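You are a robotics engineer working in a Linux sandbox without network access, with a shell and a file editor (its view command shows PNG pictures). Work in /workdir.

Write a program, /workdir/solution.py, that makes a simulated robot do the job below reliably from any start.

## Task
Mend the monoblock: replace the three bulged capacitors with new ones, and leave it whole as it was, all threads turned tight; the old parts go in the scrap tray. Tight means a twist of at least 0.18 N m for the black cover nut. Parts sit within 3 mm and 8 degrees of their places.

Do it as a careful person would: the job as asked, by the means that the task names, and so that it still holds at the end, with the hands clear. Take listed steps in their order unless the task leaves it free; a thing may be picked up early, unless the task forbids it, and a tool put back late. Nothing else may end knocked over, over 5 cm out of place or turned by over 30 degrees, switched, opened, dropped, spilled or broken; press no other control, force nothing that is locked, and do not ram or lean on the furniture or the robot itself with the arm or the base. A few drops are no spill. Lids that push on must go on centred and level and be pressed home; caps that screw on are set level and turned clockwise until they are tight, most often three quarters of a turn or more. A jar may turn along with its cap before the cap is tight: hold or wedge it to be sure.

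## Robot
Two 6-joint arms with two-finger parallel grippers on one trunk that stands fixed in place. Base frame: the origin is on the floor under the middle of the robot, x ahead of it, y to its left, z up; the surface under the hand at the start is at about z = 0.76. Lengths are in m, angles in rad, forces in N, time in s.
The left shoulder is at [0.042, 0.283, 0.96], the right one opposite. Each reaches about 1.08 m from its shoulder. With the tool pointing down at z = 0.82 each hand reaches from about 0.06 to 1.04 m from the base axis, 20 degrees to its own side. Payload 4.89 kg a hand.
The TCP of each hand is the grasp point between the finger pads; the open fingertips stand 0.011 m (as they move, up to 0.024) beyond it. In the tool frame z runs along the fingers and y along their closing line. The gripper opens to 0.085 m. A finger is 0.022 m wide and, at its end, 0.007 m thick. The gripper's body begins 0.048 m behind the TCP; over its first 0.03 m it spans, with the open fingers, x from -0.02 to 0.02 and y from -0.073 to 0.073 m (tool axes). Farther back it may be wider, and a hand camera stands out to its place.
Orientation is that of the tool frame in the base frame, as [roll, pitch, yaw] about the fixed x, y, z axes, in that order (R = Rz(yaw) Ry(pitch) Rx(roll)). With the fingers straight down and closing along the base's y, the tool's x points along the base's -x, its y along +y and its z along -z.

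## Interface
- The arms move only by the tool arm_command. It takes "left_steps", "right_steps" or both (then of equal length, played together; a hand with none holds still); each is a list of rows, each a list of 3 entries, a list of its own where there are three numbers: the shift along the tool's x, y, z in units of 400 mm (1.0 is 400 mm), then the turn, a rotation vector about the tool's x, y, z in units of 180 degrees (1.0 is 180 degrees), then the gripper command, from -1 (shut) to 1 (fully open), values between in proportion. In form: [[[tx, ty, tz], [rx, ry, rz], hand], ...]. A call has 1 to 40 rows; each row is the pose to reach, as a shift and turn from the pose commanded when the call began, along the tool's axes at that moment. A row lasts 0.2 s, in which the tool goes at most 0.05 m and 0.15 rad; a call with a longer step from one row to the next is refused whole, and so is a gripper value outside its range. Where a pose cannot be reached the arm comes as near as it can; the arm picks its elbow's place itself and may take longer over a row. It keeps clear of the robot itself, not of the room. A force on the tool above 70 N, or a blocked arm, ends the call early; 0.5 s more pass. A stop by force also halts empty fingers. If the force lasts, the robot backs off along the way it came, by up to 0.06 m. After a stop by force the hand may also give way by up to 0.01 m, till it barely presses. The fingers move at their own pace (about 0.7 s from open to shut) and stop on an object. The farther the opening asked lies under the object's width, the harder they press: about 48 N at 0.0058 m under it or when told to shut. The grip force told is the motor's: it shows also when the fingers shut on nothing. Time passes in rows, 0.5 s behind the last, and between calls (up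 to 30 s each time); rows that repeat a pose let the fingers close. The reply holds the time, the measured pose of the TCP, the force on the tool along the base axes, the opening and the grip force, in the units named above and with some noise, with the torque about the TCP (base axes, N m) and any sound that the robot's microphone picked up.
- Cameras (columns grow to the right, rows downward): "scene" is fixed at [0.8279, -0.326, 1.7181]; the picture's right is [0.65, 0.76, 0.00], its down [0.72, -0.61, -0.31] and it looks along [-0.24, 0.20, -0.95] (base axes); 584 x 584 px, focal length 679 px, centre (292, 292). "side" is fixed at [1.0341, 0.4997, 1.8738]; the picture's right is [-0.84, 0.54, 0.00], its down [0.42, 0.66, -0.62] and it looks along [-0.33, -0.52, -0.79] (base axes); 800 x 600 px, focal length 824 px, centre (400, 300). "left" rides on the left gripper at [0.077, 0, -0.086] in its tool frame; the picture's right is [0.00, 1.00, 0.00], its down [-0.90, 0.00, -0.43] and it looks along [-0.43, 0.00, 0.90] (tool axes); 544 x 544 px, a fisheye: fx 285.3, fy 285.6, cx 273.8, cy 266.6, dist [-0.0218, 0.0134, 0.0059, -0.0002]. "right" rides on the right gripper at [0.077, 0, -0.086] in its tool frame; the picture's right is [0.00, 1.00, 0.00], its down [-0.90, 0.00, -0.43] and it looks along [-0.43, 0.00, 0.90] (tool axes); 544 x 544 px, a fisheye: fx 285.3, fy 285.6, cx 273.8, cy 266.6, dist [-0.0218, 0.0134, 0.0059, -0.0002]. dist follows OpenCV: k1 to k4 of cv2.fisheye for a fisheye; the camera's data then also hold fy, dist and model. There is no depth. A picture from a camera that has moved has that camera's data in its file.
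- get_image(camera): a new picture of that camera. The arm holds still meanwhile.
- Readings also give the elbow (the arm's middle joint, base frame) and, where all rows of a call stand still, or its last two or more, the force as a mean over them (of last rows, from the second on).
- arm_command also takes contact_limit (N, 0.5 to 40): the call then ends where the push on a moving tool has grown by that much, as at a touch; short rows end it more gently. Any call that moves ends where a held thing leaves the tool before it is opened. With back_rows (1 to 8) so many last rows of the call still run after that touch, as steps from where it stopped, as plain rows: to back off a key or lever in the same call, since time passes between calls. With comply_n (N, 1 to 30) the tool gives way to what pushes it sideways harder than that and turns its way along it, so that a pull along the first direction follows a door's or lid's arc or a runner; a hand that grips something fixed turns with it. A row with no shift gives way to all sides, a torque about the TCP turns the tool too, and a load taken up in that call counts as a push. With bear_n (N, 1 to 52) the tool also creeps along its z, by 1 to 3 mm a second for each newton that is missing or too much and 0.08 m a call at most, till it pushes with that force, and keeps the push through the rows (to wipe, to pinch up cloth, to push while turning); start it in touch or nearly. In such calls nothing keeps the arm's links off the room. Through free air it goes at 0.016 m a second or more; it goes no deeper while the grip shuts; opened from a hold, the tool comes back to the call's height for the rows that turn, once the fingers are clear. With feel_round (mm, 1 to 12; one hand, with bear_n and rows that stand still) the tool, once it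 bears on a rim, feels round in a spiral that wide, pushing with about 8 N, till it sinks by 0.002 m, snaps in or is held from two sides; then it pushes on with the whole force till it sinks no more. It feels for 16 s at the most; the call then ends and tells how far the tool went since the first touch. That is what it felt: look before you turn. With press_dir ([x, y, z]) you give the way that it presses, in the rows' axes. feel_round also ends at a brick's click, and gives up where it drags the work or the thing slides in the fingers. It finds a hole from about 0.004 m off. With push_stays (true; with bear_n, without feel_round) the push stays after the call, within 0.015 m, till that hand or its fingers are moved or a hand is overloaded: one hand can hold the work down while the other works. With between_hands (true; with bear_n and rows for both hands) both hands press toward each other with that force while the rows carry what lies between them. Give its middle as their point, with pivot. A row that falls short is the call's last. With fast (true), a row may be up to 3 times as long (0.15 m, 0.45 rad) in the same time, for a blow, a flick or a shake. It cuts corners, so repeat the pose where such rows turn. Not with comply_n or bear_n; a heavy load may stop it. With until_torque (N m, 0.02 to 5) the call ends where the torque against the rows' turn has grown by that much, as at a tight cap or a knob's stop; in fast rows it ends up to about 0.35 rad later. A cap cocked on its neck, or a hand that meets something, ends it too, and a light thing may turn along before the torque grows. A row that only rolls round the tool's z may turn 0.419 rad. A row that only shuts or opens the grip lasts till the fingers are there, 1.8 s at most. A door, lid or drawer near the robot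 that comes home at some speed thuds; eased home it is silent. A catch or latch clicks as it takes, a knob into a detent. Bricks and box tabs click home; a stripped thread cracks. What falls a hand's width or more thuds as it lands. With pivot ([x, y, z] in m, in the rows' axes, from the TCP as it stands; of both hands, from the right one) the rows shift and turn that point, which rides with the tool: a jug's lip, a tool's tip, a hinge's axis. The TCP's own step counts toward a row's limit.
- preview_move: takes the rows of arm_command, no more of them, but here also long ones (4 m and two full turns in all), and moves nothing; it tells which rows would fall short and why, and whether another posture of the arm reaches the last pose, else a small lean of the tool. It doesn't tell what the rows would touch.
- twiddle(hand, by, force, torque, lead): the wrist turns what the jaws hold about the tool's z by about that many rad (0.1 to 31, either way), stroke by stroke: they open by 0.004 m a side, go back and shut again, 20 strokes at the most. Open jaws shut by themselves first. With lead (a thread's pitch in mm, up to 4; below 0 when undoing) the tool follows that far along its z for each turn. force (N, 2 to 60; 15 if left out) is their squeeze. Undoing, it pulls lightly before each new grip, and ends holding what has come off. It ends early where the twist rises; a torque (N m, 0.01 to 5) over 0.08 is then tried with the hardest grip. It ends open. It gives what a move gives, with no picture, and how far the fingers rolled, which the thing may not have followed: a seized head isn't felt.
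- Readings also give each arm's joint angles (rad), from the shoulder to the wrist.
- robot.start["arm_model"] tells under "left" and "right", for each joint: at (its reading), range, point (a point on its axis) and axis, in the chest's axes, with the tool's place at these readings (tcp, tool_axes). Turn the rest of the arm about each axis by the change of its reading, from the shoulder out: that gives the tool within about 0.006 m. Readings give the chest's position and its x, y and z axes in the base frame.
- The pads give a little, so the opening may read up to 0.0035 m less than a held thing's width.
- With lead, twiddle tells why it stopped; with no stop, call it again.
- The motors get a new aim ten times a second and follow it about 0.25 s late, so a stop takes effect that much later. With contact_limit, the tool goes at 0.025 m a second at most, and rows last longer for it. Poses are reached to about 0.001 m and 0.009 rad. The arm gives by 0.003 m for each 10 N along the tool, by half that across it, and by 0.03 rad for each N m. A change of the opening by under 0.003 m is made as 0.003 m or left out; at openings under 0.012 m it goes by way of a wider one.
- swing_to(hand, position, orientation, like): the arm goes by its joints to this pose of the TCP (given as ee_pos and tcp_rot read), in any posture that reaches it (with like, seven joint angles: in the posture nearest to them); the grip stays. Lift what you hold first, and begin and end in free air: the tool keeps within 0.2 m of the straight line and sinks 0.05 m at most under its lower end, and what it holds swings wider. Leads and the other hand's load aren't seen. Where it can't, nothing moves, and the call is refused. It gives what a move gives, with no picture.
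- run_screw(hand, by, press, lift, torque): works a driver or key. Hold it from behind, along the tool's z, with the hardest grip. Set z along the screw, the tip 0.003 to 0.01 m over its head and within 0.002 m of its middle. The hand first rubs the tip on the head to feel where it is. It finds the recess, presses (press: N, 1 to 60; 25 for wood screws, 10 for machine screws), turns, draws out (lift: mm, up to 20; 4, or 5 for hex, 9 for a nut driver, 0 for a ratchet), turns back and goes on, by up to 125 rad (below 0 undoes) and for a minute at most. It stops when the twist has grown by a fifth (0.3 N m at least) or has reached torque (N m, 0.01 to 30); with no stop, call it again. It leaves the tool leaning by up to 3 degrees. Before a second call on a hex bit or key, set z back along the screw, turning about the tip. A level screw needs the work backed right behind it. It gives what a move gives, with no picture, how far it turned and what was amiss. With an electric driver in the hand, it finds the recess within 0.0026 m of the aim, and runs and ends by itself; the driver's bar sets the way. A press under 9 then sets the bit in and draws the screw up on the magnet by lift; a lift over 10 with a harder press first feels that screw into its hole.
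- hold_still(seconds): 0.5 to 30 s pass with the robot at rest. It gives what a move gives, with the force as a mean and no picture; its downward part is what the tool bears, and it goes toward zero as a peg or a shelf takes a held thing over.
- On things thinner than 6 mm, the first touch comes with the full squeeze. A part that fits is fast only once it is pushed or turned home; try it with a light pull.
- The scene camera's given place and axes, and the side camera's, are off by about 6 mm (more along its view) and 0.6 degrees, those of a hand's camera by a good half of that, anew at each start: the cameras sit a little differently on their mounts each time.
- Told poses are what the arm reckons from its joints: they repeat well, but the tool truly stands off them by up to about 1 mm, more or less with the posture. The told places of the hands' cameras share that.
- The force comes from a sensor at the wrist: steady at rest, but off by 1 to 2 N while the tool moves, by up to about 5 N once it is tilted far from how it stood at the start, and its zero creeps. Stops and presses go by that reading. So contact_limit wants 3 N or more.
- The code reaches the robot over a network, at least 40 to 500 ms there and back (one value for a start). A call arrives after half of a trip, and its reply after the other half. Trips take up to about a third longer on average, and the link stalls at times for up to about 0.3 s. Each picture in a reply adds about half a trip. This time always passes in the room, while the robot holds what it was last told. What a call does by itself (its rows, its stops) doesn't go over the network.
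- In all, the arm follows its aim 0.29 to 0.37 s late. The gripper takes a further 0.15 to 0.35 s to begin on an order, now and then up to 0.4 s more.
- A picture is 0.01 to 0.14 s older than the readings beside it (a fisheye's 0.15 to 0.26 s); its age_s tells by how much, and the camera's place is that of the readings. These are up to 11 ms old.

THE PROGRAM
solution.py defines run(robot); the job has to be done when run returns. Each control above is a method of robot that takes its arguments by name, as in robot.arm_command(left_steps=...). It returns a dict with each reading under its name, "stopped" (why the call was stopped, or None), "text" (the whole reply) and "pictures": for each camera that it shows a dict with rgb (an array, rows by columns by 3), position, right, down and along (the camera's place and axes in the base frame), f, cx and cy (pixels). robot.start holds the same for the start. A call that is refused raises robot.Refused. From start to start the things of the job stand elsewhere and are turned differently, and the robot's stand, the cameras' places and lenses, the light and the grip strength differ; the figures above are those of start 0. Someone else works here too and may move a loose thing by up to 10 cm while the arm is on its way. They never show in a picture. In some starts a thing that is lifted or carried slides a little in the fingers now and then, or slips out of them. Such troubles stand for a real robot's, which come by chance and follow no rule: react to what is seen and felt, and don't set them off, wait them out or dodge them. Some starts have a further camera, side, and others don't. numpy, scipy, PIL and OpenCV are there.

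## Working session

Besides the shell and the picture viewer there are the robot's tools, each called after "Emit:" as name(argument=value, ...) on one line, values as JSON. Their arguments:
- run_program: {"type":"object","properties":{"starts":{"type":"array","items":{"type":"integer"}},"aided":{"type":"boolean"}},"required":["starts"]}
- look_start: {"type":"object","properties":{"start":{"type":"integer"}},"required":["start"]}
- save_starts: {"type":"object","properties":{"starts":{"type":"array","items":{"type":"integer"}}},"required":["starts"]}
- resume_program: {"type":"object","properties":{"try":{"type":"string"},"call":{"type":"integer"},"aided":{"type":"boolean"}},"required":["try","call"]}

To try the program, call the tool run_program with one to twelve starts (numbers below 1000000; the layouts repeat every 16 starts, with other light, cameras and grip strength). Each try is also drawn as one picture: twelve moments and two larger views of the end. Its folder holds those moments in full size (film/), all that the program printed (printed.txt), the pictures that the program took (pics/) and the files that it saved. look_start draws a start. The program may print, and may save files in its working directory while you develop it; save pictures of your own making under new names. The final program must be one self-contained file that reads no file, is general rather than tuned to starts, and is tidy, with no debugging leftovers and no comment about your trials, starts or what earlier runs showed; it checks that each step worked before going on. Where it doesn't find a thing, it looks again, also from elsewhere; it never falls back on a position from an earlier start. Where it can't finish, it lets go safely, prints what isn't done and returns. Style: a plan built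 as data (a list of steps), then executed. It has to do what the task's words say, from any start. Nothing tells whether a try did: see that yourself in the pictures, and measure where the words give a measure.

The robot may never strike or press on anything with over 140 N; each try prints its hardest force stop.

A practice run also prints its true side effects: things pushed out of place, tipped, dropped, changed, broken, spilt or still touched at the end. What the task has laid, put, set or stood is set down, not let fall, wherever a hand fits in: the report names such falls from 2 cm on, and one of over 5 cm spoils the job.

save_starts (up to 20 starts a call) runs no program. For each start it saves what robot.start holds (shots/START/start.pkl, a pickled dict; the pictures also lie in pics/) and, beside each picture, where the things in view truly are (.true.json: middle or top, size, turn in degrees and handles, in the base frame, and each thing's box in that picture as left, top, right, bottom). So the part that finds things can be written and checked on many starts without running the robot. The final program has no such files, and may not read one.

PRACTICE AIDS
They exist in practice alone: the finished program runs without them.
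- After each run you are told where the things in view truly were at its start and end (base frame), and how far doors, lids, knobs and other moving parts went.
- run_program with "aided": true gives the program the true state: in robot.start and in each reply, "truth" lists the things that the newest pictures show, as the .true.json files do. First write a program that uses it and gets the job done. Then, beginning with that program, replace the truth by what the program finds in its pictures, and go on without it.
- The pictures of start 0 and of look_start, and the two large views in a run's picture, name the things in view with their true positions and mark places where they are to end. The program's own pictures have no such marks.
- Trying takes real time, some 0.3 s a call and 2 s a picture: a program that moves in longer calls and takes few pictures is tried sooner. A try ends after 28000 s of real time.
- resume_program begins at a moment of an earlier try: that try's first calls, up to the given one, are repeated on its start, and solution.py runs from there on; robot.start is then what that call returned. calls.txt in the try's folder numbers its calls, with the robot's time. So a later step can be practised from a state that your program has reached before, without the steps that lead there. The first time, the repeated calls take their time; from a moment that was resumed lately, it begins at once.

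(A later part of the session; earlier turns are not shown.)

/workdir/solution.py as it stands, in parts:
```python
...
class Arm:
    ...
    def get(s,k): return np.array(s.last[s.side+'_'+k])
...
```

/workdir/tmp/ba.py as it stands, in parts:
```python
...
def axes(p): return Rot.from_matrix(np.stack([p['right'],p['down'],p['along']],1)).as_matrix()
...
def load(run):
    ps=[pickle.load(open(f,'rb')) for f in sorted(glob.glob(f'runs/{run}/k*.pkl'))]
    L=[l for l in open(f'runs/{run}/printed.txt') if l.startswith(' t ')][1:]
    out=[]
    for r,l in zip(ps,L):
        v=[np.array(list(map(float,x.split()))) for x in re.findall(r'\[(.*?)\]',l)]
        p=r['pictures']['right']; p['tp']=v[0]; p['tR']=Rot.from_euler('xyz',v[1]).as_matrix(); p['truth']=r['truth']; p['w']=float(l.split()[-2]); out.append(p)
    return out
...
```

View /workdir/tmp/a.jpg

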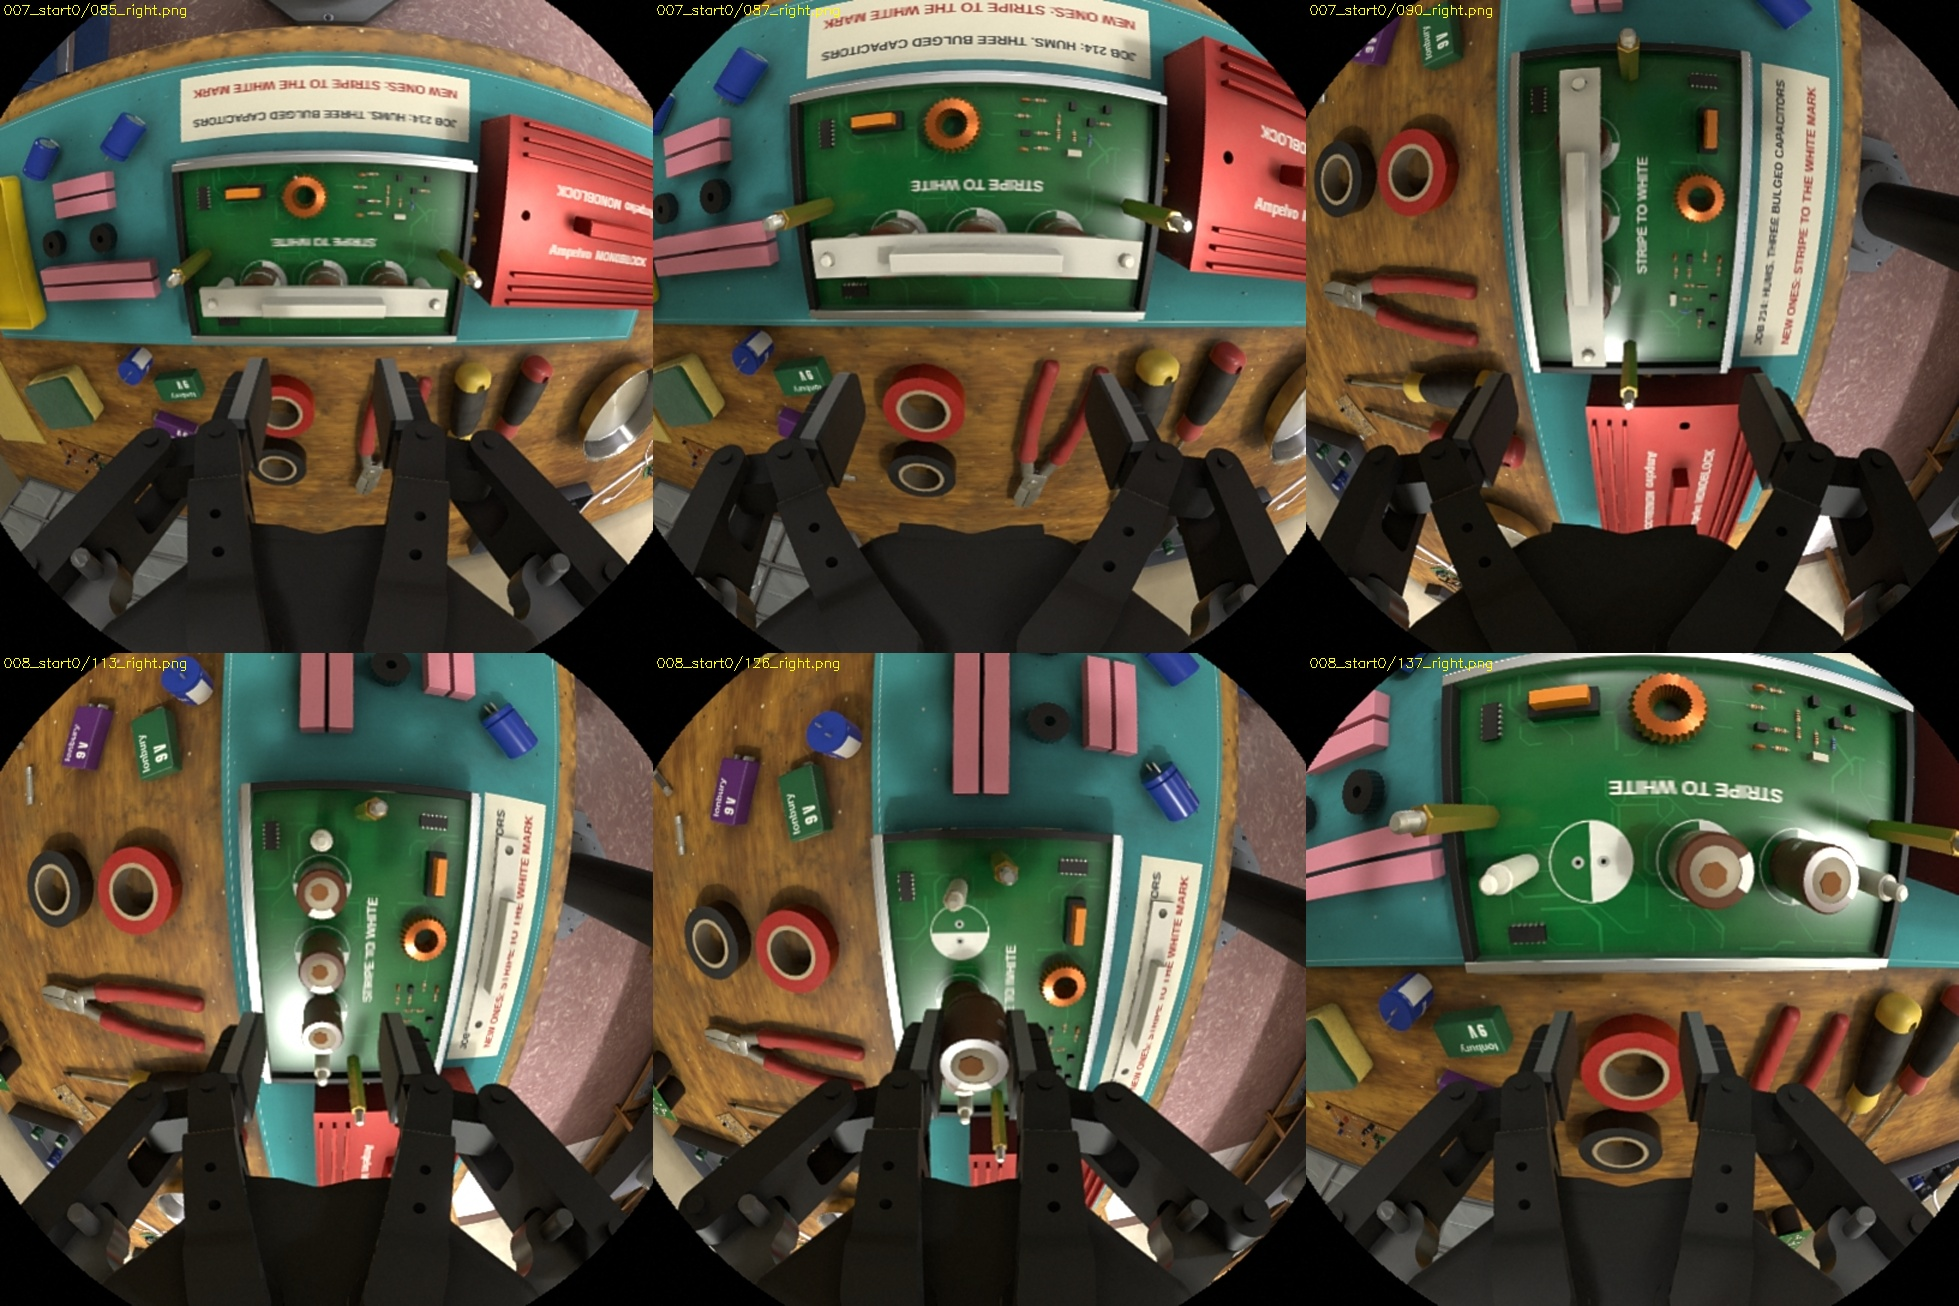

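View /workdir/tmp/b.jpg

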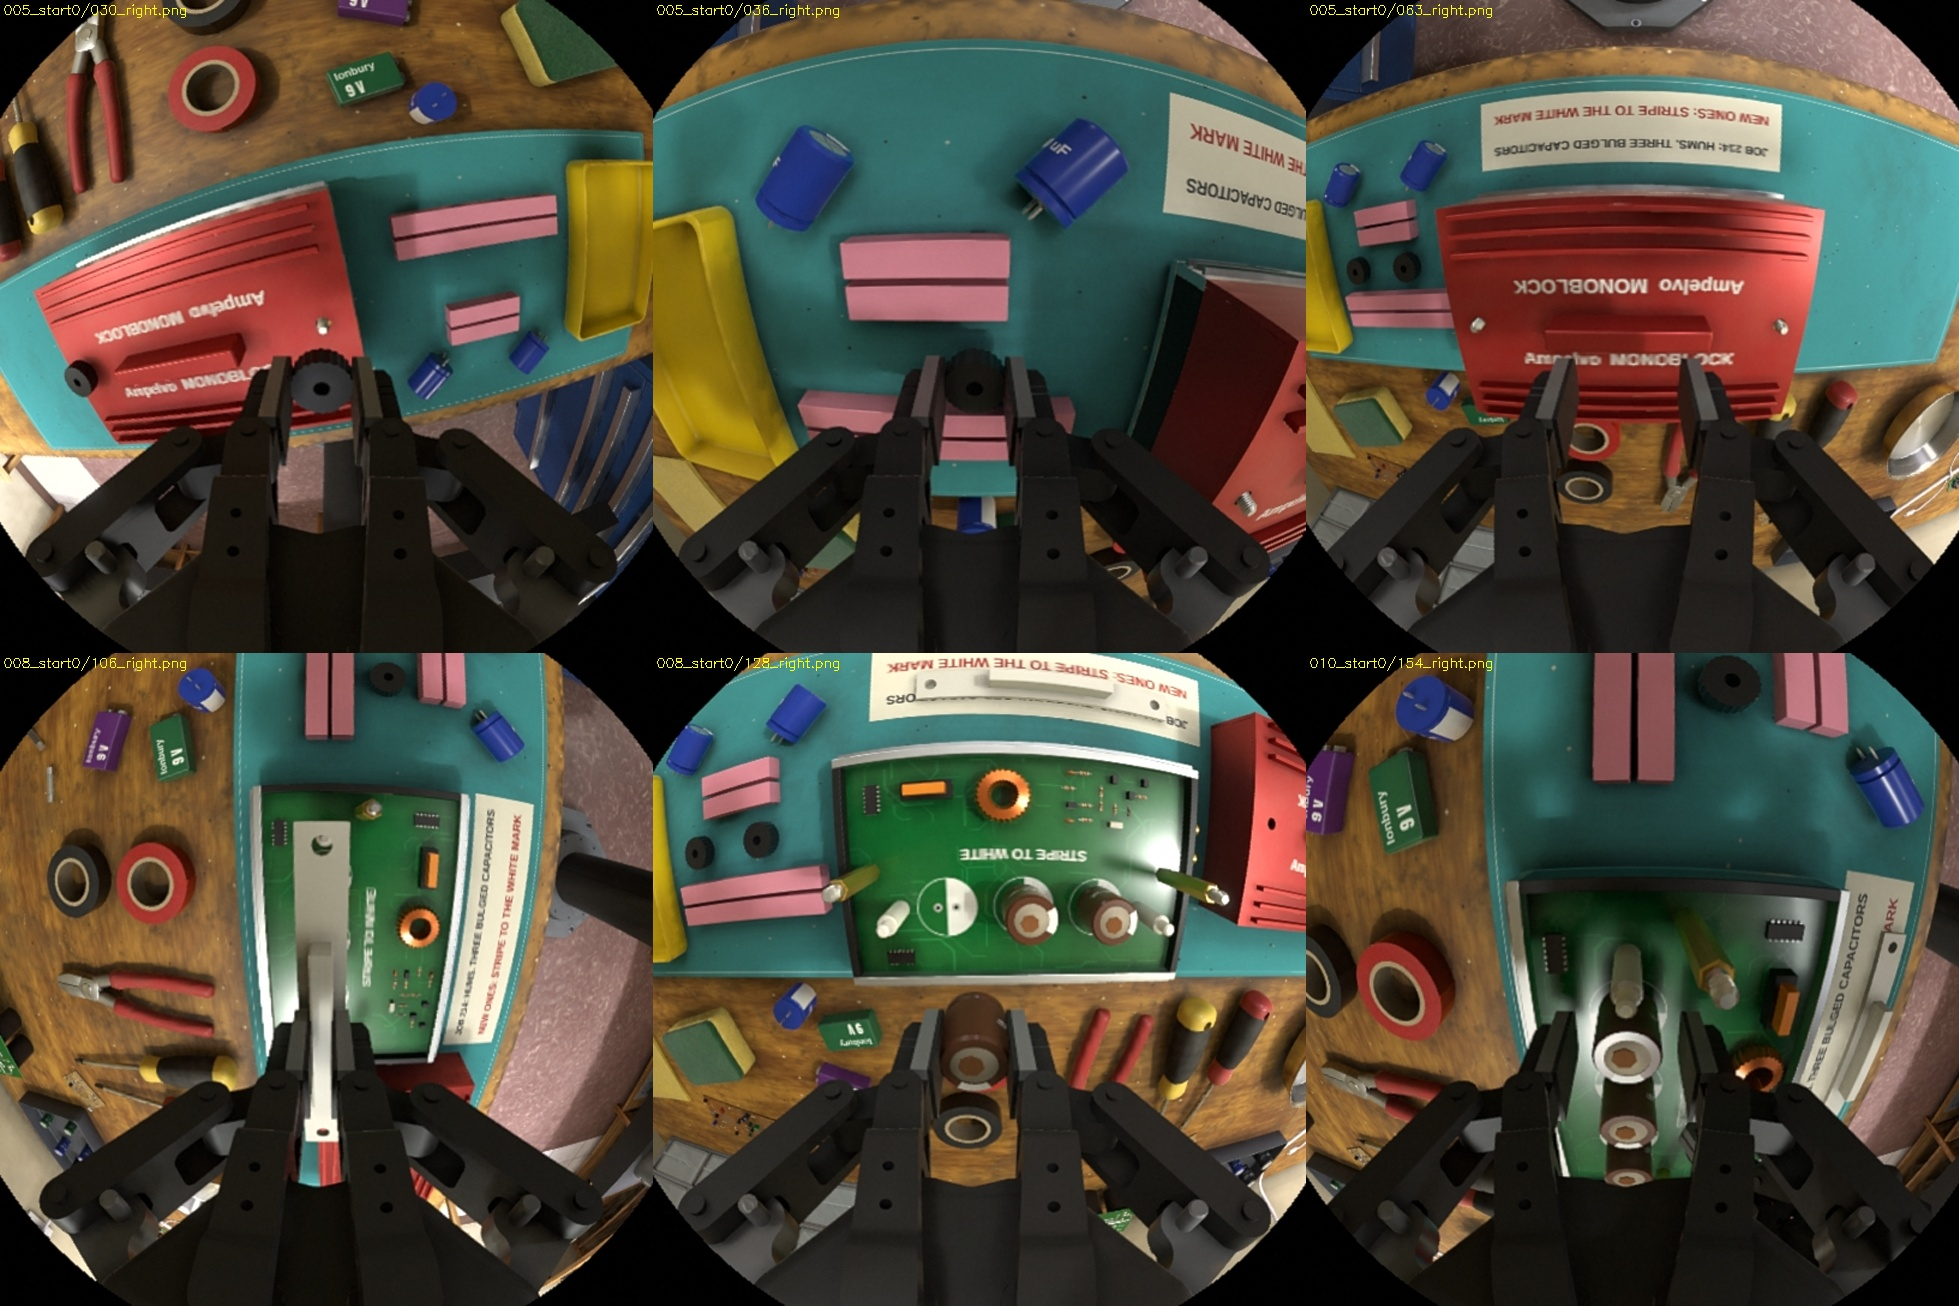

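```bash
cd /workdir; python3 -c "
import pickle,json
st=pickle.load(open('shots/0/start.pkl','rb'))
print(st.keys())
for s in ['left','right']:
    m=st['arm_model'][s]
    for k,v in m.items():
        if isinstance(v,list) and isinstance(v[0],dict):
            for j in v: print(j)
        else: print(k,v)
print(st['text'])
print({k:v for k,v in st['pictures']['scene'].items() if k!='rgb'})
for i in range(16):
    st=pickle.load(open(f'shots/{i}/start.pkl','rb')); print(i,[(k,p['rgb'].shape,round(p['f']),p.get('dist'),p.get('model')) for k,p in st['pictures'].items() if k in('scene','side')])
"; cat runs/010_start0/calls.txt | head -20; cat solution.py | tail -40
```

```text
dict_keys(['stopped', 'text', 't', 'left_ee_pos', 'left_tcp_rot', 'left_force', 'left_ft_torque', 'left_grip_width', 'left_grip_force', 'left_joint angles', 'left_elbow', 'right_ee_pos', 'right_tcp_rot', 'right_force', 'right_ft_torque', 'right_grip_width', 'right_grip_force', 'right_joint angles', 'right_elbow', 'chest position', 'chest axes', 'pictures', 'arm_model'])
at [0.1295, 0.38973, 0.00017, 1.40918, 1.79891, 1.57027, 0.12915]
range [[-2.96706, 2.96706], [-1.65806, 1.95477], [0.0, 0.0], [0.03491, 2.86234], [-1.15192, 4.76475], [-2.96706, 2.96706], [-3.05433, 3.05433]]
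point [[0.06, 0.42, 0.0], [0.0422, 0.2832, 0.0], [0.0422, 0.2832, 0.0], [0.2192, 0.3922, 0.3931], [0.5978, 0.3429, 0.3045], [0.5814, 0.217, 0.3045], [0.6806, 0.204, 0.2045]]
axis [[0.0, 0.0, -1.0], [0.1291, 0.9916, 0.0], [0.0, 0.0, 0.0], [0.1291, 0.9916, 0.0], [-0.1291, -0.9916, 0.0], [0.9916, -0.1291, 0.0], [0.0001, 0.0005, 1.0]]
slides [False, False, False, False, False, False, False]
tcp [0.6806, 0.2039, 0.0625]
tool_axes [[-1.0, 0.0002, 0.0001], [0.0002, 1.0, -0.0005], [-0.0001, -0.0005, -1.0]]
at [-0.20001, 0.23789, 0.0, 1.51774, 1.75615, 1.57184, -0.20019]
range [[-2.96706, 2.96706], [-1.65806, 1.95477], [0.0, 0.0], [0.03491, 2.86234], [-1.15192, 4.76475], [-2.96706, 2.96706], [-3.05433, 3.05433]]
point [[0.06, -0.42, 0.0], [0.0874, -0.2848, 0.0], [0.0874, -0.2848, 0.0], [0.1595, -0.433, 0.413], [0.5372, -0.5096, 0.341], [0.5624, -0.3851, 0.341], [0.6604, -0.4051, 0.2411]]
axis [[0.0, 0.0, 1.0], [0.1986, 0.9801, 0.0], [0.0, 0.0, 0.0], [0.1986, 0.9801, 0.0], [-0.1986, -0.9801, 0.0], [-0.9801, 0.1986, -0.0005], [0.0003, -0.0011, -1.0]]
slides [False, False, False, False, False, False, False]
tcp [0.6605, -0.4052, 0.099]
tool_axes [[-1.0, -0.0003, -0.0003], [-0.0003, 1.0, -0.0011], [0.0003, -0.0011, -1.0]]
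t: 0.0
left_ee_pos: [0.6806, 0.2038, 1.0226]
left_tcp_rot: [-3.141, 0.0, -3.142]
left_force: [0.1, -0.1, -0.1]
left_ft_torque: [0.02, 0.02, -0.01]
left_grip_width: 0.0853
left_grip_force: 0.0
left_joint angles: [0.129, 0.389, 0.0, 1.408, 1.799, 1.571, 0.129]
left_elbow: [0.2189, 0.392, 1.353]
right_ee_pos: [0.6603, -0.4053, 1.059]
right_tcp_rot: [-3.14, 0.0, 3.141]
right_force: [0.2, 0.2, -0.2]
right_ft_torque: [-0.03, 0.03, 0.0]
right_grip_width: 0.0853
right_grip_force: 0.0
right_joint angles: [-0.201, 0.237, 0.0, 1.518, 1.756, 1.573, -0.201]
right_elbow: [0.159, -0.433, 1.373]
chest position: [0.0, 0.0001, 0.9599]
chest axes: [[1.0, -0.0002, 0.0], [0.0002, 1.0, 0.0], [0.0, 0.0, 1.0]]
{'position': array([ 0.8279, -0.326 ,  1.7181]), 'right': array([0.6468, 0.7627, 0.    ]), 'down': array([ 0.7239, -0.614 , -0.3145]), 'along': array([-0.2399,  0.2034, -0.9493]), 'f': 679.4, 'cx': 292.0, 'cy': 292.0, 'age_s': 0.093}
0 [('scene', (584, 584, 3), 679, None, None), ('side', (600, 800, 3), 824, None, None)]
1 [('scene', (584, 584, 3), 606, None, None), ('side', (600, 800, 3), 824, None, None)]
2 [('scene', (584, 584, 3), 540, None, None), ('side', (600, 800, 3), 628, None, None)]
3 [('scene', (584, 584, 3), 766, None, None), ('side', (600, 800, 3), 824, None, None)]
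4 [('scene', (584, 584, 3), 791, None, None), ('side', (600, 800, 3), 592, None, None)]
5 [('scene', (584, 584, 3), 693, None, None), ('side', (600, 800, 3), 824, None, None)]
6 [('scene', (584, 584, 3), 683, None, None), ('side', (600, 800, 3), 824, None, None)]
7 [('scene', (584, 584, 3), 634, None, None), ('side', (600, 800, 3), 665, None, None)]
8 [('scene', (584, 584, 3), 596, None, None), ('side', (600, 800, 3), 824, None, None)]
9 [('scene', (584, 584, 3), 785, None, None), ('side', (600, 800, 3), 699, None, None)]
10 [('scene', (584, 584, 3), 802, None, None), ('side', (600, 800, 3), 648, None, None)]
11 [('scene', (584, 584, 3), 606, None, None), ('side', (600, 800, 3), 824, None, None)]
12 [('scene', (584, 584, 3), 688, None, None), ('side', (600, 800, 3), 617, None, None)]
13 [('scene', (584, 584, 3), 746, None, None), ('side', (600, 800, 3), 710, None, None)]
14 [('scene', (584, 584, 3), 744, None, None), ('side', (600, 800, 3), 671, None, None)]
15 [('scene', (584, 584, 3), 656, None, None), ('side', (600, 800, 3), 635, None, None)]
1 1.9 s arm_command
2 1.9 s get_image
3 3.1 s arm_command
4 3.1 s get_image
5 4.4 s arm_command
6 4.5 s get_image
7 5.6 s arm_command
8 6.9 s arm_command
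9 7.0 s get_image
10 8.5 s arm_command
11 8.5 s get_image
12 8.6 s get_image
13 71.6 s twiddle
14 71.7 s get_image
15 135.1 s twiddle
16 135.2 s get_image
17 198.8 s twiddle
18 198.8 s get_image
19 217.1 s twiddle
20 217.2 s get_image
    for t in r['truth']:
        if any(w in t['name'] for w in words): print('      T',*t.values())
def run(robot):
    R=Arm(robot,'right'); L=Arm(robot,'left')
    H=np.pi/2
    R.move([0.76,-0.01,0.90],H,0,w=0.03)
    R.fine([0.76,-0.01,0.857])
    R.grip(0.0); p0=R.get('ee_pos')
    for d in [(0,0),(0.0008,0),(-0.0008,0),(0.0016,0),(-0.0016,0),(0,0.0016),(0.0025,0)]:
        R.move(R.p+[0,0,0.013],tag='up')
        R.fine(p0+[d[0],d[1],0.013])
        R.move(R.p-[0,0,0.014],step=0.003,contact_limit=4,tag='BAR %s'%(d,))
        print('   depth left',(R.get('ee_pos')-p0)*1000)
    R.move([0.76,-0.01,0.90]); tr(R.pic('d1'),['bar','bulg','chassis'])
    R.move([0.615,-0.01,0.90])
    R.move([0.615,-0.01,0.815])
    R.move([0.615,-0.01,0.79],step=0.004,contact_limit=4)
    R.grip(0.03)
    R.move([0.615,-0.01,0.90])
    R.move([0.76,-0.052,0.89],w=0.04)
    L.move([0.70,0.10,0.95],-0.26,-0.44,w=0.0)
    L.move([0.715,0.02,0.86])
    L.move([0.715,0.02,0.825]); L.pic('e0'); L.pic('e1','side'); R.pic('e2')
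    L.move([0.715,0.02,0.80],step=0.003,contact_limit=5)
    L.move(bear_n=30,push_stays=True,press_dir=list(L.R.T@[0,0,-1.0]),hold=4,tag='press')
    R.fine([0.76,-0.052,0.83]); R.pic('e3'); R.pic('e4','scene')
    R.grip(0.0); p0=R.get('ee_pos')
    for z in [0.002,0.004,0.006,0.008,0.011,0.016]:
        R.move(p0+[0,0,z],hold=1,tag='pull'); print('      left',R.last['left_force'],R.last['left_ee_pos'])
    tr(R.pic('e5'),['bulg','chassis'])
    L.move(L.p+[0,0,0.06]); L.move([0.6,0.3,1.0],0,0)
    for d in [(0,0,0),(0.0008,0,0),(-0.0008,0,0),(0.0016,0,0),(-0.0016,0,0),(0,0.0016,0),(0,-0.0016,0),(0.0025,0,0),(0,0,0.14),(0,0,-0.28)]:
        R.fine(p0+[d[0],d[1],0.011],H+d[2])
        R.move(R.p-[0,0,0.013],step=0.002,contact_limit=4,tag='CAP %s'%(d,))
        print('   depth left',(R.get('ee_pos')-p0)*1000)
        R.move(R.p+[0,0,0.009],tag='up')
    R.fine(p0+[0,0,0.011],H)
    for z in [0.006,0.004,0.002,0,-0.002,-0.004,-0.006,-0.008]:
        R.move(p0+[0,0,z],hold=1,tag='push')
    tr(R.pic('e6'),['bulg','chassis'])
```

```bash
mkdir -p /workdir/dev && cd /workdir && cat > dev/a_core.py <<'EOF'
import cv2
import numpy as np
from scipy import ndimage
from scipy.optimize import least_squares
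from scipy.spatial.transform import Rotation

UP = np.array([0.0, 0.0, 1.0])
QUARTER = np.pi / 2


class Trouble(Exception):
    """A step did not work out."""


# ---------------------------------------------------------------- geometry

def vec(*parts):
    return np.hstack(parts).astype(float)


def unit(v):
    return v / (np.linalg.norm(v, axis=-1, keepdims=True) + 1e-12)


def wrap(angle, period=2 * np.pi):
    return (angle + period / 2) % period - period / 2


def heading(angle):
    return np.stack([np.cos(angle), np.sin(angle), np.zeros_like(angle)], -1)


def bearing(v):
    return np.arctan2(v[..., 1], v[..., 0])


def spin(rotvec):
    return Rotation.from_rotvec(rotvec).as_matrix()


def pose(place=(0, 0, 0), axes=np.eye(3)):
    t = np.eye(4)
    t[:3, :3], t[:3, 3] = axes, place
    return t


def flat_pose(x, y, z, yaw=0.0):
    return pose((x, y, z), spin(UP * yaw))


def yaw_of(t):
    return float(bearing(t[:3, 0]))


def shifted(t, by):
    return pose(t[:3, 3] + by, t[:3, :3])


def carry(t, points):
    return np.asarray(points, float) @ t[:3, :3].T + t[:3, 3]


def inverse(t):
    return pose(-t[:3, :3].T @ t[:3, 3], t[:3, :3].T)


def turn_between(a, b):
    return Rotation.from_matrix(b[:3, :3] @ a[:3, :3].T).as_rotvec()


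def fingers_down(yaw=0.0, tilt=0.0, cant=0.0):
    """Tool axes. At yaw 0 the camera is on the robot's side; a tilt above 0 leans the wrist away from the
    camera's side, about the closing line; cant leans the closing line itself."""
    return spin(UP * yaw) @ np.diag([-1.0, 1.0, -1.0]) @ spin([cant, 0, 0]) @ spin([0, tilt, 0])


def straight(a, b, step=0.04, turn_step=0.13):
    """Poses along the straight way from a to b, without a."""
    shift, turn = b[:3, 3] - a[:3, 3], turn_between(a, b)
    n = int(max(1, np.ceil(np.linalg.norm(shift) / step - 1e-6), np.ceil(np.linalg.norm(turn) / turn_step)))
    return [pose(a[:3, 3] + shift * k / n, spin(turn * k / n) @ a[:3, :3]) for k in range(1, n + 1)]


class Chain:
    """Closed-form kinematics of one arm, with the lengths taken from the robot's own model."""

    def __init__(self, start, side):
        model = start["arm_model"][side]
        point, axis = np.array(model["point"]), np.array(model["axis"])
        across = axis[1]
        self.sign = float(np.sign(axis[0, 2]))
        self.base = point[0] + start["chest position"]
        self.upper = np.linalg.norm(np.cross(point[3] - point[1], across))
        self.fore = np.linalg.norm(np.cross(point[4] - point[3], across))
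        self.aside = (point[6] - point[0]) @ across
        self.wrist = abs((point[6] - point[5]) @ axis[5])
        self.hand = (model["tcp"] - point[5]) @ np.array(model["tool_axes"])[2]
        self.limits = np.delete(np.array(model["range"]), 2, 0)

    def joints(self, t):
        """Joint angles for tool poses (..., 4, 4), and the reach to spare in m (below 0: not reached)."""
        t = np.asarray(t)
        x, z = t[..., :3, 0], t[..., :3, 2]
        centre = t[..., :3, 3] - self.hand * z - self.base
        far = np.maximum(np.hypot(centre[..., 0], centre[..., 1]), 0.2)
        azimuth = bearing(centre) - np.arcsin(self.aside / far)
        out, across = heading(azimuth), heading(azimuth + QUARTER)
        bend = np.arcsin(np.clip(-self.sign * (z * across).sum(-1), -1, 1))
        pitch = np.arctan2(-(z * out).sum(-1), -z[..., 2])
        r = np.sqrt(far ** 2 - self.aside ** 2) - self.wrist * np.cos(pitch)
        h = centre[..., 2] + self.wrist * np.sin(pitch)
        span = np.hypot(r, h)
        elbow = np.arccos(np.clip((span ** 2 - self.upper ** 2 - self.fore ** 2) / (2 * self.upper * self.fore), -1, 1))
        lift = np.arctan2(r, h) - np.arctan2(self.fore * np.sin(elbow), self.upper + self.fore * np.cos(elbow))
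        x0 = UP * np.sin(pitch)[..., None] - out * np.cos(pitch)[..., None]
        roll = np.arctan2((x * np.cross(z, x0)).sum(-1), (x * x0).sum(-1))
        q = np.stack([self.sign * azimuth, lift, elbow, lift + elbow - pitch, bend + QUARTER, self.sign * roll], -1)
        inside = ((q > self.limits[:, 0] + 0.03) & (q < self.limits[:, 1] - 0.03)).all(-1) & (np.abs(bend) < 1.25)
        spare = self.upper + self.fore - span
        return q, np.where(inside, spare, np.minimum(spare, -0.01))

    def links(self, q):
        """The tool pose, and the elbow, first wrist joint, second wrist joint and wrist centre."""
        out, across = heading(self.sign * q[0]), heading(self.sign * q[0] + QUARTER)
        pitch, bend, roll = q[1] + q[2] - q[3], q[4] - QUARTER, self.sign * q[5]
        elbow = self.base + self.upper * (out * np.sin(q[1]) + UP * np.cos(q[1]))
        first = elbow + self.fore * (out * np.sin(q[1] + q[2]) + UP * np.cos(q[1] + q[2]))
        second = first + self.aside * across
        x0 = UP * np.sin(pitch) - out * np.cos(pitch)
        centre = second - self.wrist * x0
        z = -(UP * np.cos(pitch) + out * np.sin(pitch)) * np.cos(bend) - self.sign * across * np.sin(bend)
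        x = x0 * np.cos(roll) + np.cross(z, x0) * np.sin(roll)
        return pose(centre + self.hand * z, np.stack([x, np.cross(z, x), z], 1)), np.array([elbow, first, second, centre])

    def sweep(self, a, b, step=0.04):
        """Poses along the way on which all joints go evenly from pose a to pose b, without a."""
        qa, qb = self.joints(a)[0], self.joints(b)[0]
        fine = [a] + [self.links(qa + (qb - qa) * s)[0] for s in np.linspace(0, 1, 17)[1:-1]] + [b]
        pace = max(max(np.linalg.norm(n[:3, 3] - m[:3, 3]) / step, np.linalg.norm(turn_between(m, n)) / 0.135)
                   for m, n in zip(fine, fine[1:]))
        n = int(np.ceil(16 * pace - 1e-6))
        return [self.links(qa + (qb - qa) * k / n)[0] for k in range(1, n)] + [b]
EOF
cat > tmp/t_kin.py <<'EOF'
import pickle
exec(open('dev/a_core.py').read())
np.set_printoptions(precision=4,suppress=True)
for i in (0,5):
  st=pickle.load(open(f'shots/{i}/start.pkl','rb'))
  for s in('left','right'):
    c=Chain(st,s); print(c.__dict__ if i==0 and s=='left' else (c.upper,c.fore,c.aside,c.wrist,c.hand))
    T=pose(st[s+'_ee_pos'],Rotation.from_euler('xyz',st[s+'_tcp_rot']).as_matrix())
    q,sp=c.joints(T); print(q,st[s+'_joint angles'],sp, np.abs(c.links(q)[0]-T).max())
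    T=pose([0.8,0,0.85],fingers_down(1,0.7,0.3)); q,sp=c.joints(T); print(q,sp,np.abs(c.links(q)[0]-T).max())
r=pickle.load(open('runs/010_start0/e0.pkl','rb'))['read']
for s in('left','right'):
    c=Chain(st,s);T=pose(r[s+'_ee_pos'],Rotation.from_euler('xyz',r[s+'_tcp_rot']).as_matrix()); print(c.joints(T),r[s+'_joint angles'])
print(st['arm_model']['left']['tool_axes'], st['pictures']['right'].get('model'))
EOF
python3 tmp/t_kin.py; python3 -c "
import cv2,scipy,numpy,sys;print(cv2.__version__,scipy.__version__,numpy.__version__,sys.version)"
```

```text
{'sign': -1.0, 'base': array([0.06  , 0.4201, 0.9599]), 'upper': np.float64(0.4249484972105157), 'fore': np.float64(0.3919295712301858), 'aside': np.float64(-0.13406614), 'wrist': np.float64(0.10004501999999997), 'hand': np.float64(0.24199663), 'limits': array([[-2.9671,  2.9671],
       [-1.6581,  1.9548],
       [ 0.0349,  2.8623],
       [-1.1519,  4.7648],
       [-2.9671,  2.9671],
       [-3.0543,  3.0543]])}
[0.1297 0.3898 1.4085 1.7983 1.5702 0.1293] [0.129, 0.389, 0.0, 1.408, 1.799, 1.571, 0.129] 0.19397233336263975 1.1102230246251565e-16
[0.1575 0.98   1.019  1.9283 0.822  1.0195] 0.10356727282731903 3.3306690738754696e-16
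(np.float64(0.42496474213290075), np.float64(0.39206464029866417), np.float64(0.13384292999999997), np.float64(0.09997184999999997), np.float64(0.24205154))
[-0.1998  0.2375  1.5177  1.7556  1.5724 -0.1992] [-0.201, 0.237, 0.0, 1.518, 1.756, 1.573, -0.201] 0.22374632850330156 1.1102230246251565e-16
[ 0.5028  1.4347  0.      0.8744  2.1013 -0.231 ] -0.06817762387593784 0.05918886322476702
(np.float64(0.4249623576433042), np.float64(0.39194933776377067), np.float64(-0.13399439999999996), np.float64(0.10004568000000004), np.float64(0.24207783))
[0.2348 0.2715 1.4103 1.682  1.5702 0.2354] [0.234, 0.272, 0.0, 1.41, 1.681, 1.571, 0.234] 0.1944629018152565 2.220446049250313e-16
[0.1576 0.98   1.0191 1.9284 0.822  1.0196] 0.1035992060544575 4.440892098500626e-16
(np.float64(0.42494647002120167), np.float64(0.39198252750629325), np.float64(0.13400849999999997), np.float64(0.09996132999999996), np.float64(0.24203966999999998))
[-0.2732  0.1839  1.6397  1.8216  1.5709 -0.2726] [-0.272, 0.183, 0.0, 1.641, 1.822, 1.571, -0.272] 0.25899084781485704 2.220446049250313e-16
[ 0.5026  1.4348  0.      0.8747  2.1014 -0.2312] -0.06823659675722071 0.05924694569806399
(array([0.3904, 0.7334, 1.612 , 2.7822, 1.6249, 0.123 ]), array(0.2508)) [0.391, 0.733, 0.0, 1.611, 2.782, 1.625, 0.122]
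(array([ 0.3118,  0.808 ,  1.0777,  1.8832,  1.5668, -1.2588]), array(0.1156)) [0.311, 0.808, 0.0, 1.079, 1.883, 1.566, -1.26]
[[-1.0, 0.0004, 0.0003], [0.0004, 1.0, -0.0003], [-0.0003, -0.0003, -1.0]] fisheye
4.12.0 1.16.1 2.3.5 3.13.15 (main, Aug  5 2026, 12:25:43) [GCC 15.3.0]
```

```bash
cd /workdir && cat > dev/b_hand.py <<'EOF'


# ---------------------------------------------------------------- cameras

class View:
    """One picture with the camera that took it."""

    def __init__(self, picture, mount=np.eye(4)):
        self.rgb = np.asarray(picture["rgb"])
        axes = np.stack([picture["right"], picture["down"], picture["along"]], 1)
        self.told = pose(picture["position"], Rotation.from_matrix(axes).as_matrix())
        self.frame = self.told @ mount
        self.focal = vec(picture["f"], picture.get("fy", picture["f"]))
        self.centre = vec(picture["cx"], picture["cy"])
        self.fisheye = picture.get("model") == "fisheye"
        self.dist = vec(picture.get("dist", []), np.zeros(5))[:5]
        self.usable = np.ones(self.rgb.shape[:2], np.uint8)
        self.layers = {}

    @property
    def eye(self):
        return self.frame[:3, 3]

    def pixels(self, points):
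        p = (np.asarray(points) - self.eye) @ self.frame[:3, :3]
        k = self.dist
        if self.fisheye:
            r = np.hypot(p[..., 0], p[..., 1]) + 1e-12
            angle = np.arctan2(r, p[..., 2])
            a2 = np.minimum(angle * angle, 2.0)
            flat = p[..., :2] * (angle * (1 + a2 * (k[0] + a2 * (k[1] + a2 * (k[2] + a2 * k[3])))) / r)[..., None]
        else:
            flat = p[..., :2] / np.maximum(p[..., 2:], 1e-6)
            r2 = np.minimum((flat * flat).sum(-1), 1.0)
            flat = flat * (1 + r2 * (k[0] + r2 * (k[1] + r2 * k[4])))[..., None]
        return self.centre + self.focal * flat

    def sample(self, image, points, outside=0):
        """Values of an image of this view at points in the room."""
        uv = self.pixels(points).astype(np.float32)
        flat = uv.reshape(-1, 2)
        grid = np.concatenate([flat, np.zeros((-len(flat) % 512, 2), np.float32)]).reshape(-1, 512, 2)
        values = cv2.remap(image, grid, None, cv2.INTER_LINEAR, borderValue=(outside,) * 4)
        return values.reshape(-1, *image.shape[2:])[:len(flat)].reshape(uv.shape[:-1] + image.shape[2:])


# ---------------------------------------------------------------- arms

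class Link:
    """The line to the robot; keeps the newest readings."""

    def __init__(self, robot):
        self.robot, self.last = robot, robot.start

    def call(self, name, **arguments):
        try:
            reply = getattr(self.robot, name)(**arguments)
        except self.robot.Refused as refusal:
            raise Trouble(f"the robot refused {name}: {refusal}") from refusal
        if "t" in reply:
            self.last = reply
        return reply


class Hand:
    """One arm with its gripper and camera."""

    def __init__(self, link, side):
        self.link, self.side = link, side
        self.chain = Chain(link.robot.start, side)
        self.aim = self.now
        self.opening = min(self.width, 0.085)
        self.mount = np.eye(4)

    def reading(self, name):
        return np.array(self.link.last[f"{self.side}_{name}"], float)

    @property
    def now(self):
        return pose(self.reading("ee_pos"), Rotation.from_euler("xyz", self.reading("tcp_rot")).as_matrix())

    @property
    def width(self):
        return float(self.reading("grip_width"))

    @property
    def force(self):
        return self.reading("force")

    def heard(self, sound):
        return any(sound in line for line in self.link.last["text"].splitlines() if "heard" in line)

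    def play(self, poses, **options):
        """Runs through the poses. Returns why it stopped early, or None."""
        grip = float(np.clip(self.opening / 0.085 * 2 - 1, -1, 1))
        for first in range(0, len(poses), 40):
            part, back = poses[first:first + 40], inverse(self.aim)
            steps = [back @ t for t in part]
            rows = [[(s[:3, 3] / 0.4).tolist(), (Rotation.from_matrix(s[:3, :3]).as_rotvec() / np.pi).tolist(), grip]
                    for s in steps]
            reply = self.link.call("arm_command", **{f"{self.side}_steps": rows}, **options)
            stopped = reply["stopped"] or ("out of reach" if "out of reach" in reply["text"] else None)
            self.aim = self.now if stopped or "bear_n" in options else part[-1]
            if stopped:
                return stopped
        return None

    def slide(self, target, step=0.04, rest=0, **options):
        return self.play(straight(self.aim, target, step) + [target] * rest, **options)

    def grip(self, opening):
        self.opening = opening
        self.play([self.aim])
        return self.width

    def look(self):
        return View(self.link.call("get_image", camera=self.side)["pictures"][self.side], self.mount)
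EOF
cat > dev/dbg.py <<'EOF'


import pickle, time
np.set_printoptions(precision=4, suppress=True, linewidth=170)
_call = Link.call
TRUTH = [None]
COUNT = [0]
def _logged(self, name, **a):
    r = _call(self, name, **a)
    COUNT[0] += 1
    if 'truth' in r and r['truth']: TRUTH[0] = r['truth']
    if name == 'get_image':
        d = dict(r); d['read'] = {k: v for k, v in self.last.items() if k not in ('pictures', 'truth', 'arm_model')}
        pickle.dump(d, open('v%04d.pkl' % COUNT[0], 'wb'))
        print('   [%d] pic %s' % (COUNT[0], a['camera']))
    else:
        s = a.get('hand') or ('left' if 'left_steps' in a else 'right')
        extra = [l for l in r['text'].split('\n') if not l.startswith(('left_', 'right_', 't:', 'chest', 'right joints', 'left joints'))]
        opt = {k: v for k, v in a.items() if not k.endswith('steps') and k != 'hand'}
        print('   [%d] %.1f %s n%d' % (COUNT[0], r['t'], s[0].upper(), len(a.get(s + '_steps', []))), r[s + '_ee_pos'], r[s + '_tcp_rot'], 'F', r[s + '_force'], 'T', r[s + '_ft_torque'],
              'w', r[s + '_grip_width'], r[s + '_grip_force'], opt or '', extra or '')
    return r
Link.call = _logged
def things(name): return [t for t in TRUTH[0] if name in t['name'] and 'centre' in t]
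def tr(*words):
    for t in TRUTH[0]:
        if any(w in t['name'] for w in words): print('      T', *t.values())
def go(h, p, yaw=0, tilt=0, cant=0, w=None, rest=2, **k):
    if w is not None: h.opening = w
    T = pose(p, fingers_down(yaw, tilt, cant))
    assert h.chain.joints(T)[1] > 0.002, ('reach', p)
    return h.play(h.chain.sweep(h.aim, T) + [T] * rest, **k)
EOF
cat > dev/x1.py <<'EOF'
def run(robot):
    link=Link(robot); R=Hand(link,'right'); L=Hand(link,'left'); TRUTH[0]=robot.start['truth']
    C=np.array(things('cover')[0]['centre']); C[2]=0
    if abs(robot.start['left_ee_pos'][0]-0.6806)<0.001:
        go(L,[0.68,0.16,1.10],-QUARTER,-0.6)
        for yaw,w in [(0,0.085),(0,0.036),(0,0.0),(0.8,0.036),(QUARTER,0.036),(2.4,0.036),(-0.8,0.036),(-QUARTER,0.036)]:
            go(R,[0.70,0.0,0.93],yaw,w=w,rest=5); L.look()
        go(L,[0.68,0.16,1.0],-QUARTER,-0.9)
        for yaw,w in [(-QUARTER,0.036),(0,0.036),(QUARTER,0.036),(QUARTER,0.025),(QUARTER,0.085)]:
            go(R,[0.70,0.0,0.90],yaw,w=w,rest=5); L.look()
        return
    R.look()
    go(L,C+[-0.15,0.35,1.05])
    go(R,C+[0.0,-0.1,1.0],0,0.2); R.look(); tr('capac','batt','plier','tape')
    for t in things('new cap'):
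        c=np.array(t['centre'])
        if c[0]>C[0]+0.07:
            for yaw,tilt,d in [(2.8,-0.5,[-0.09,0,0.16]),(2.0,-0.3,[-0.06,0.03,0.14]),(0,-0.3,[-0.02,0,0.14])]:
                if yaw>1: yaw,tilt=yaw,-tilt
                try: go(R,c+d,yaw,tilt); R.look()
                except AssertionError as e: print(e)
EOF
cat > mk.sh <<'EOF'
#!/bin/bash
cd /workdir/dev; cat "$@" > ../solution.py; python3 -m py_compile ../solution.py
EOF
chmod +x mk.sh; ./mk.sh a_core.py b_hand.py dbg.py x1.py
```

```text
(no output)
```

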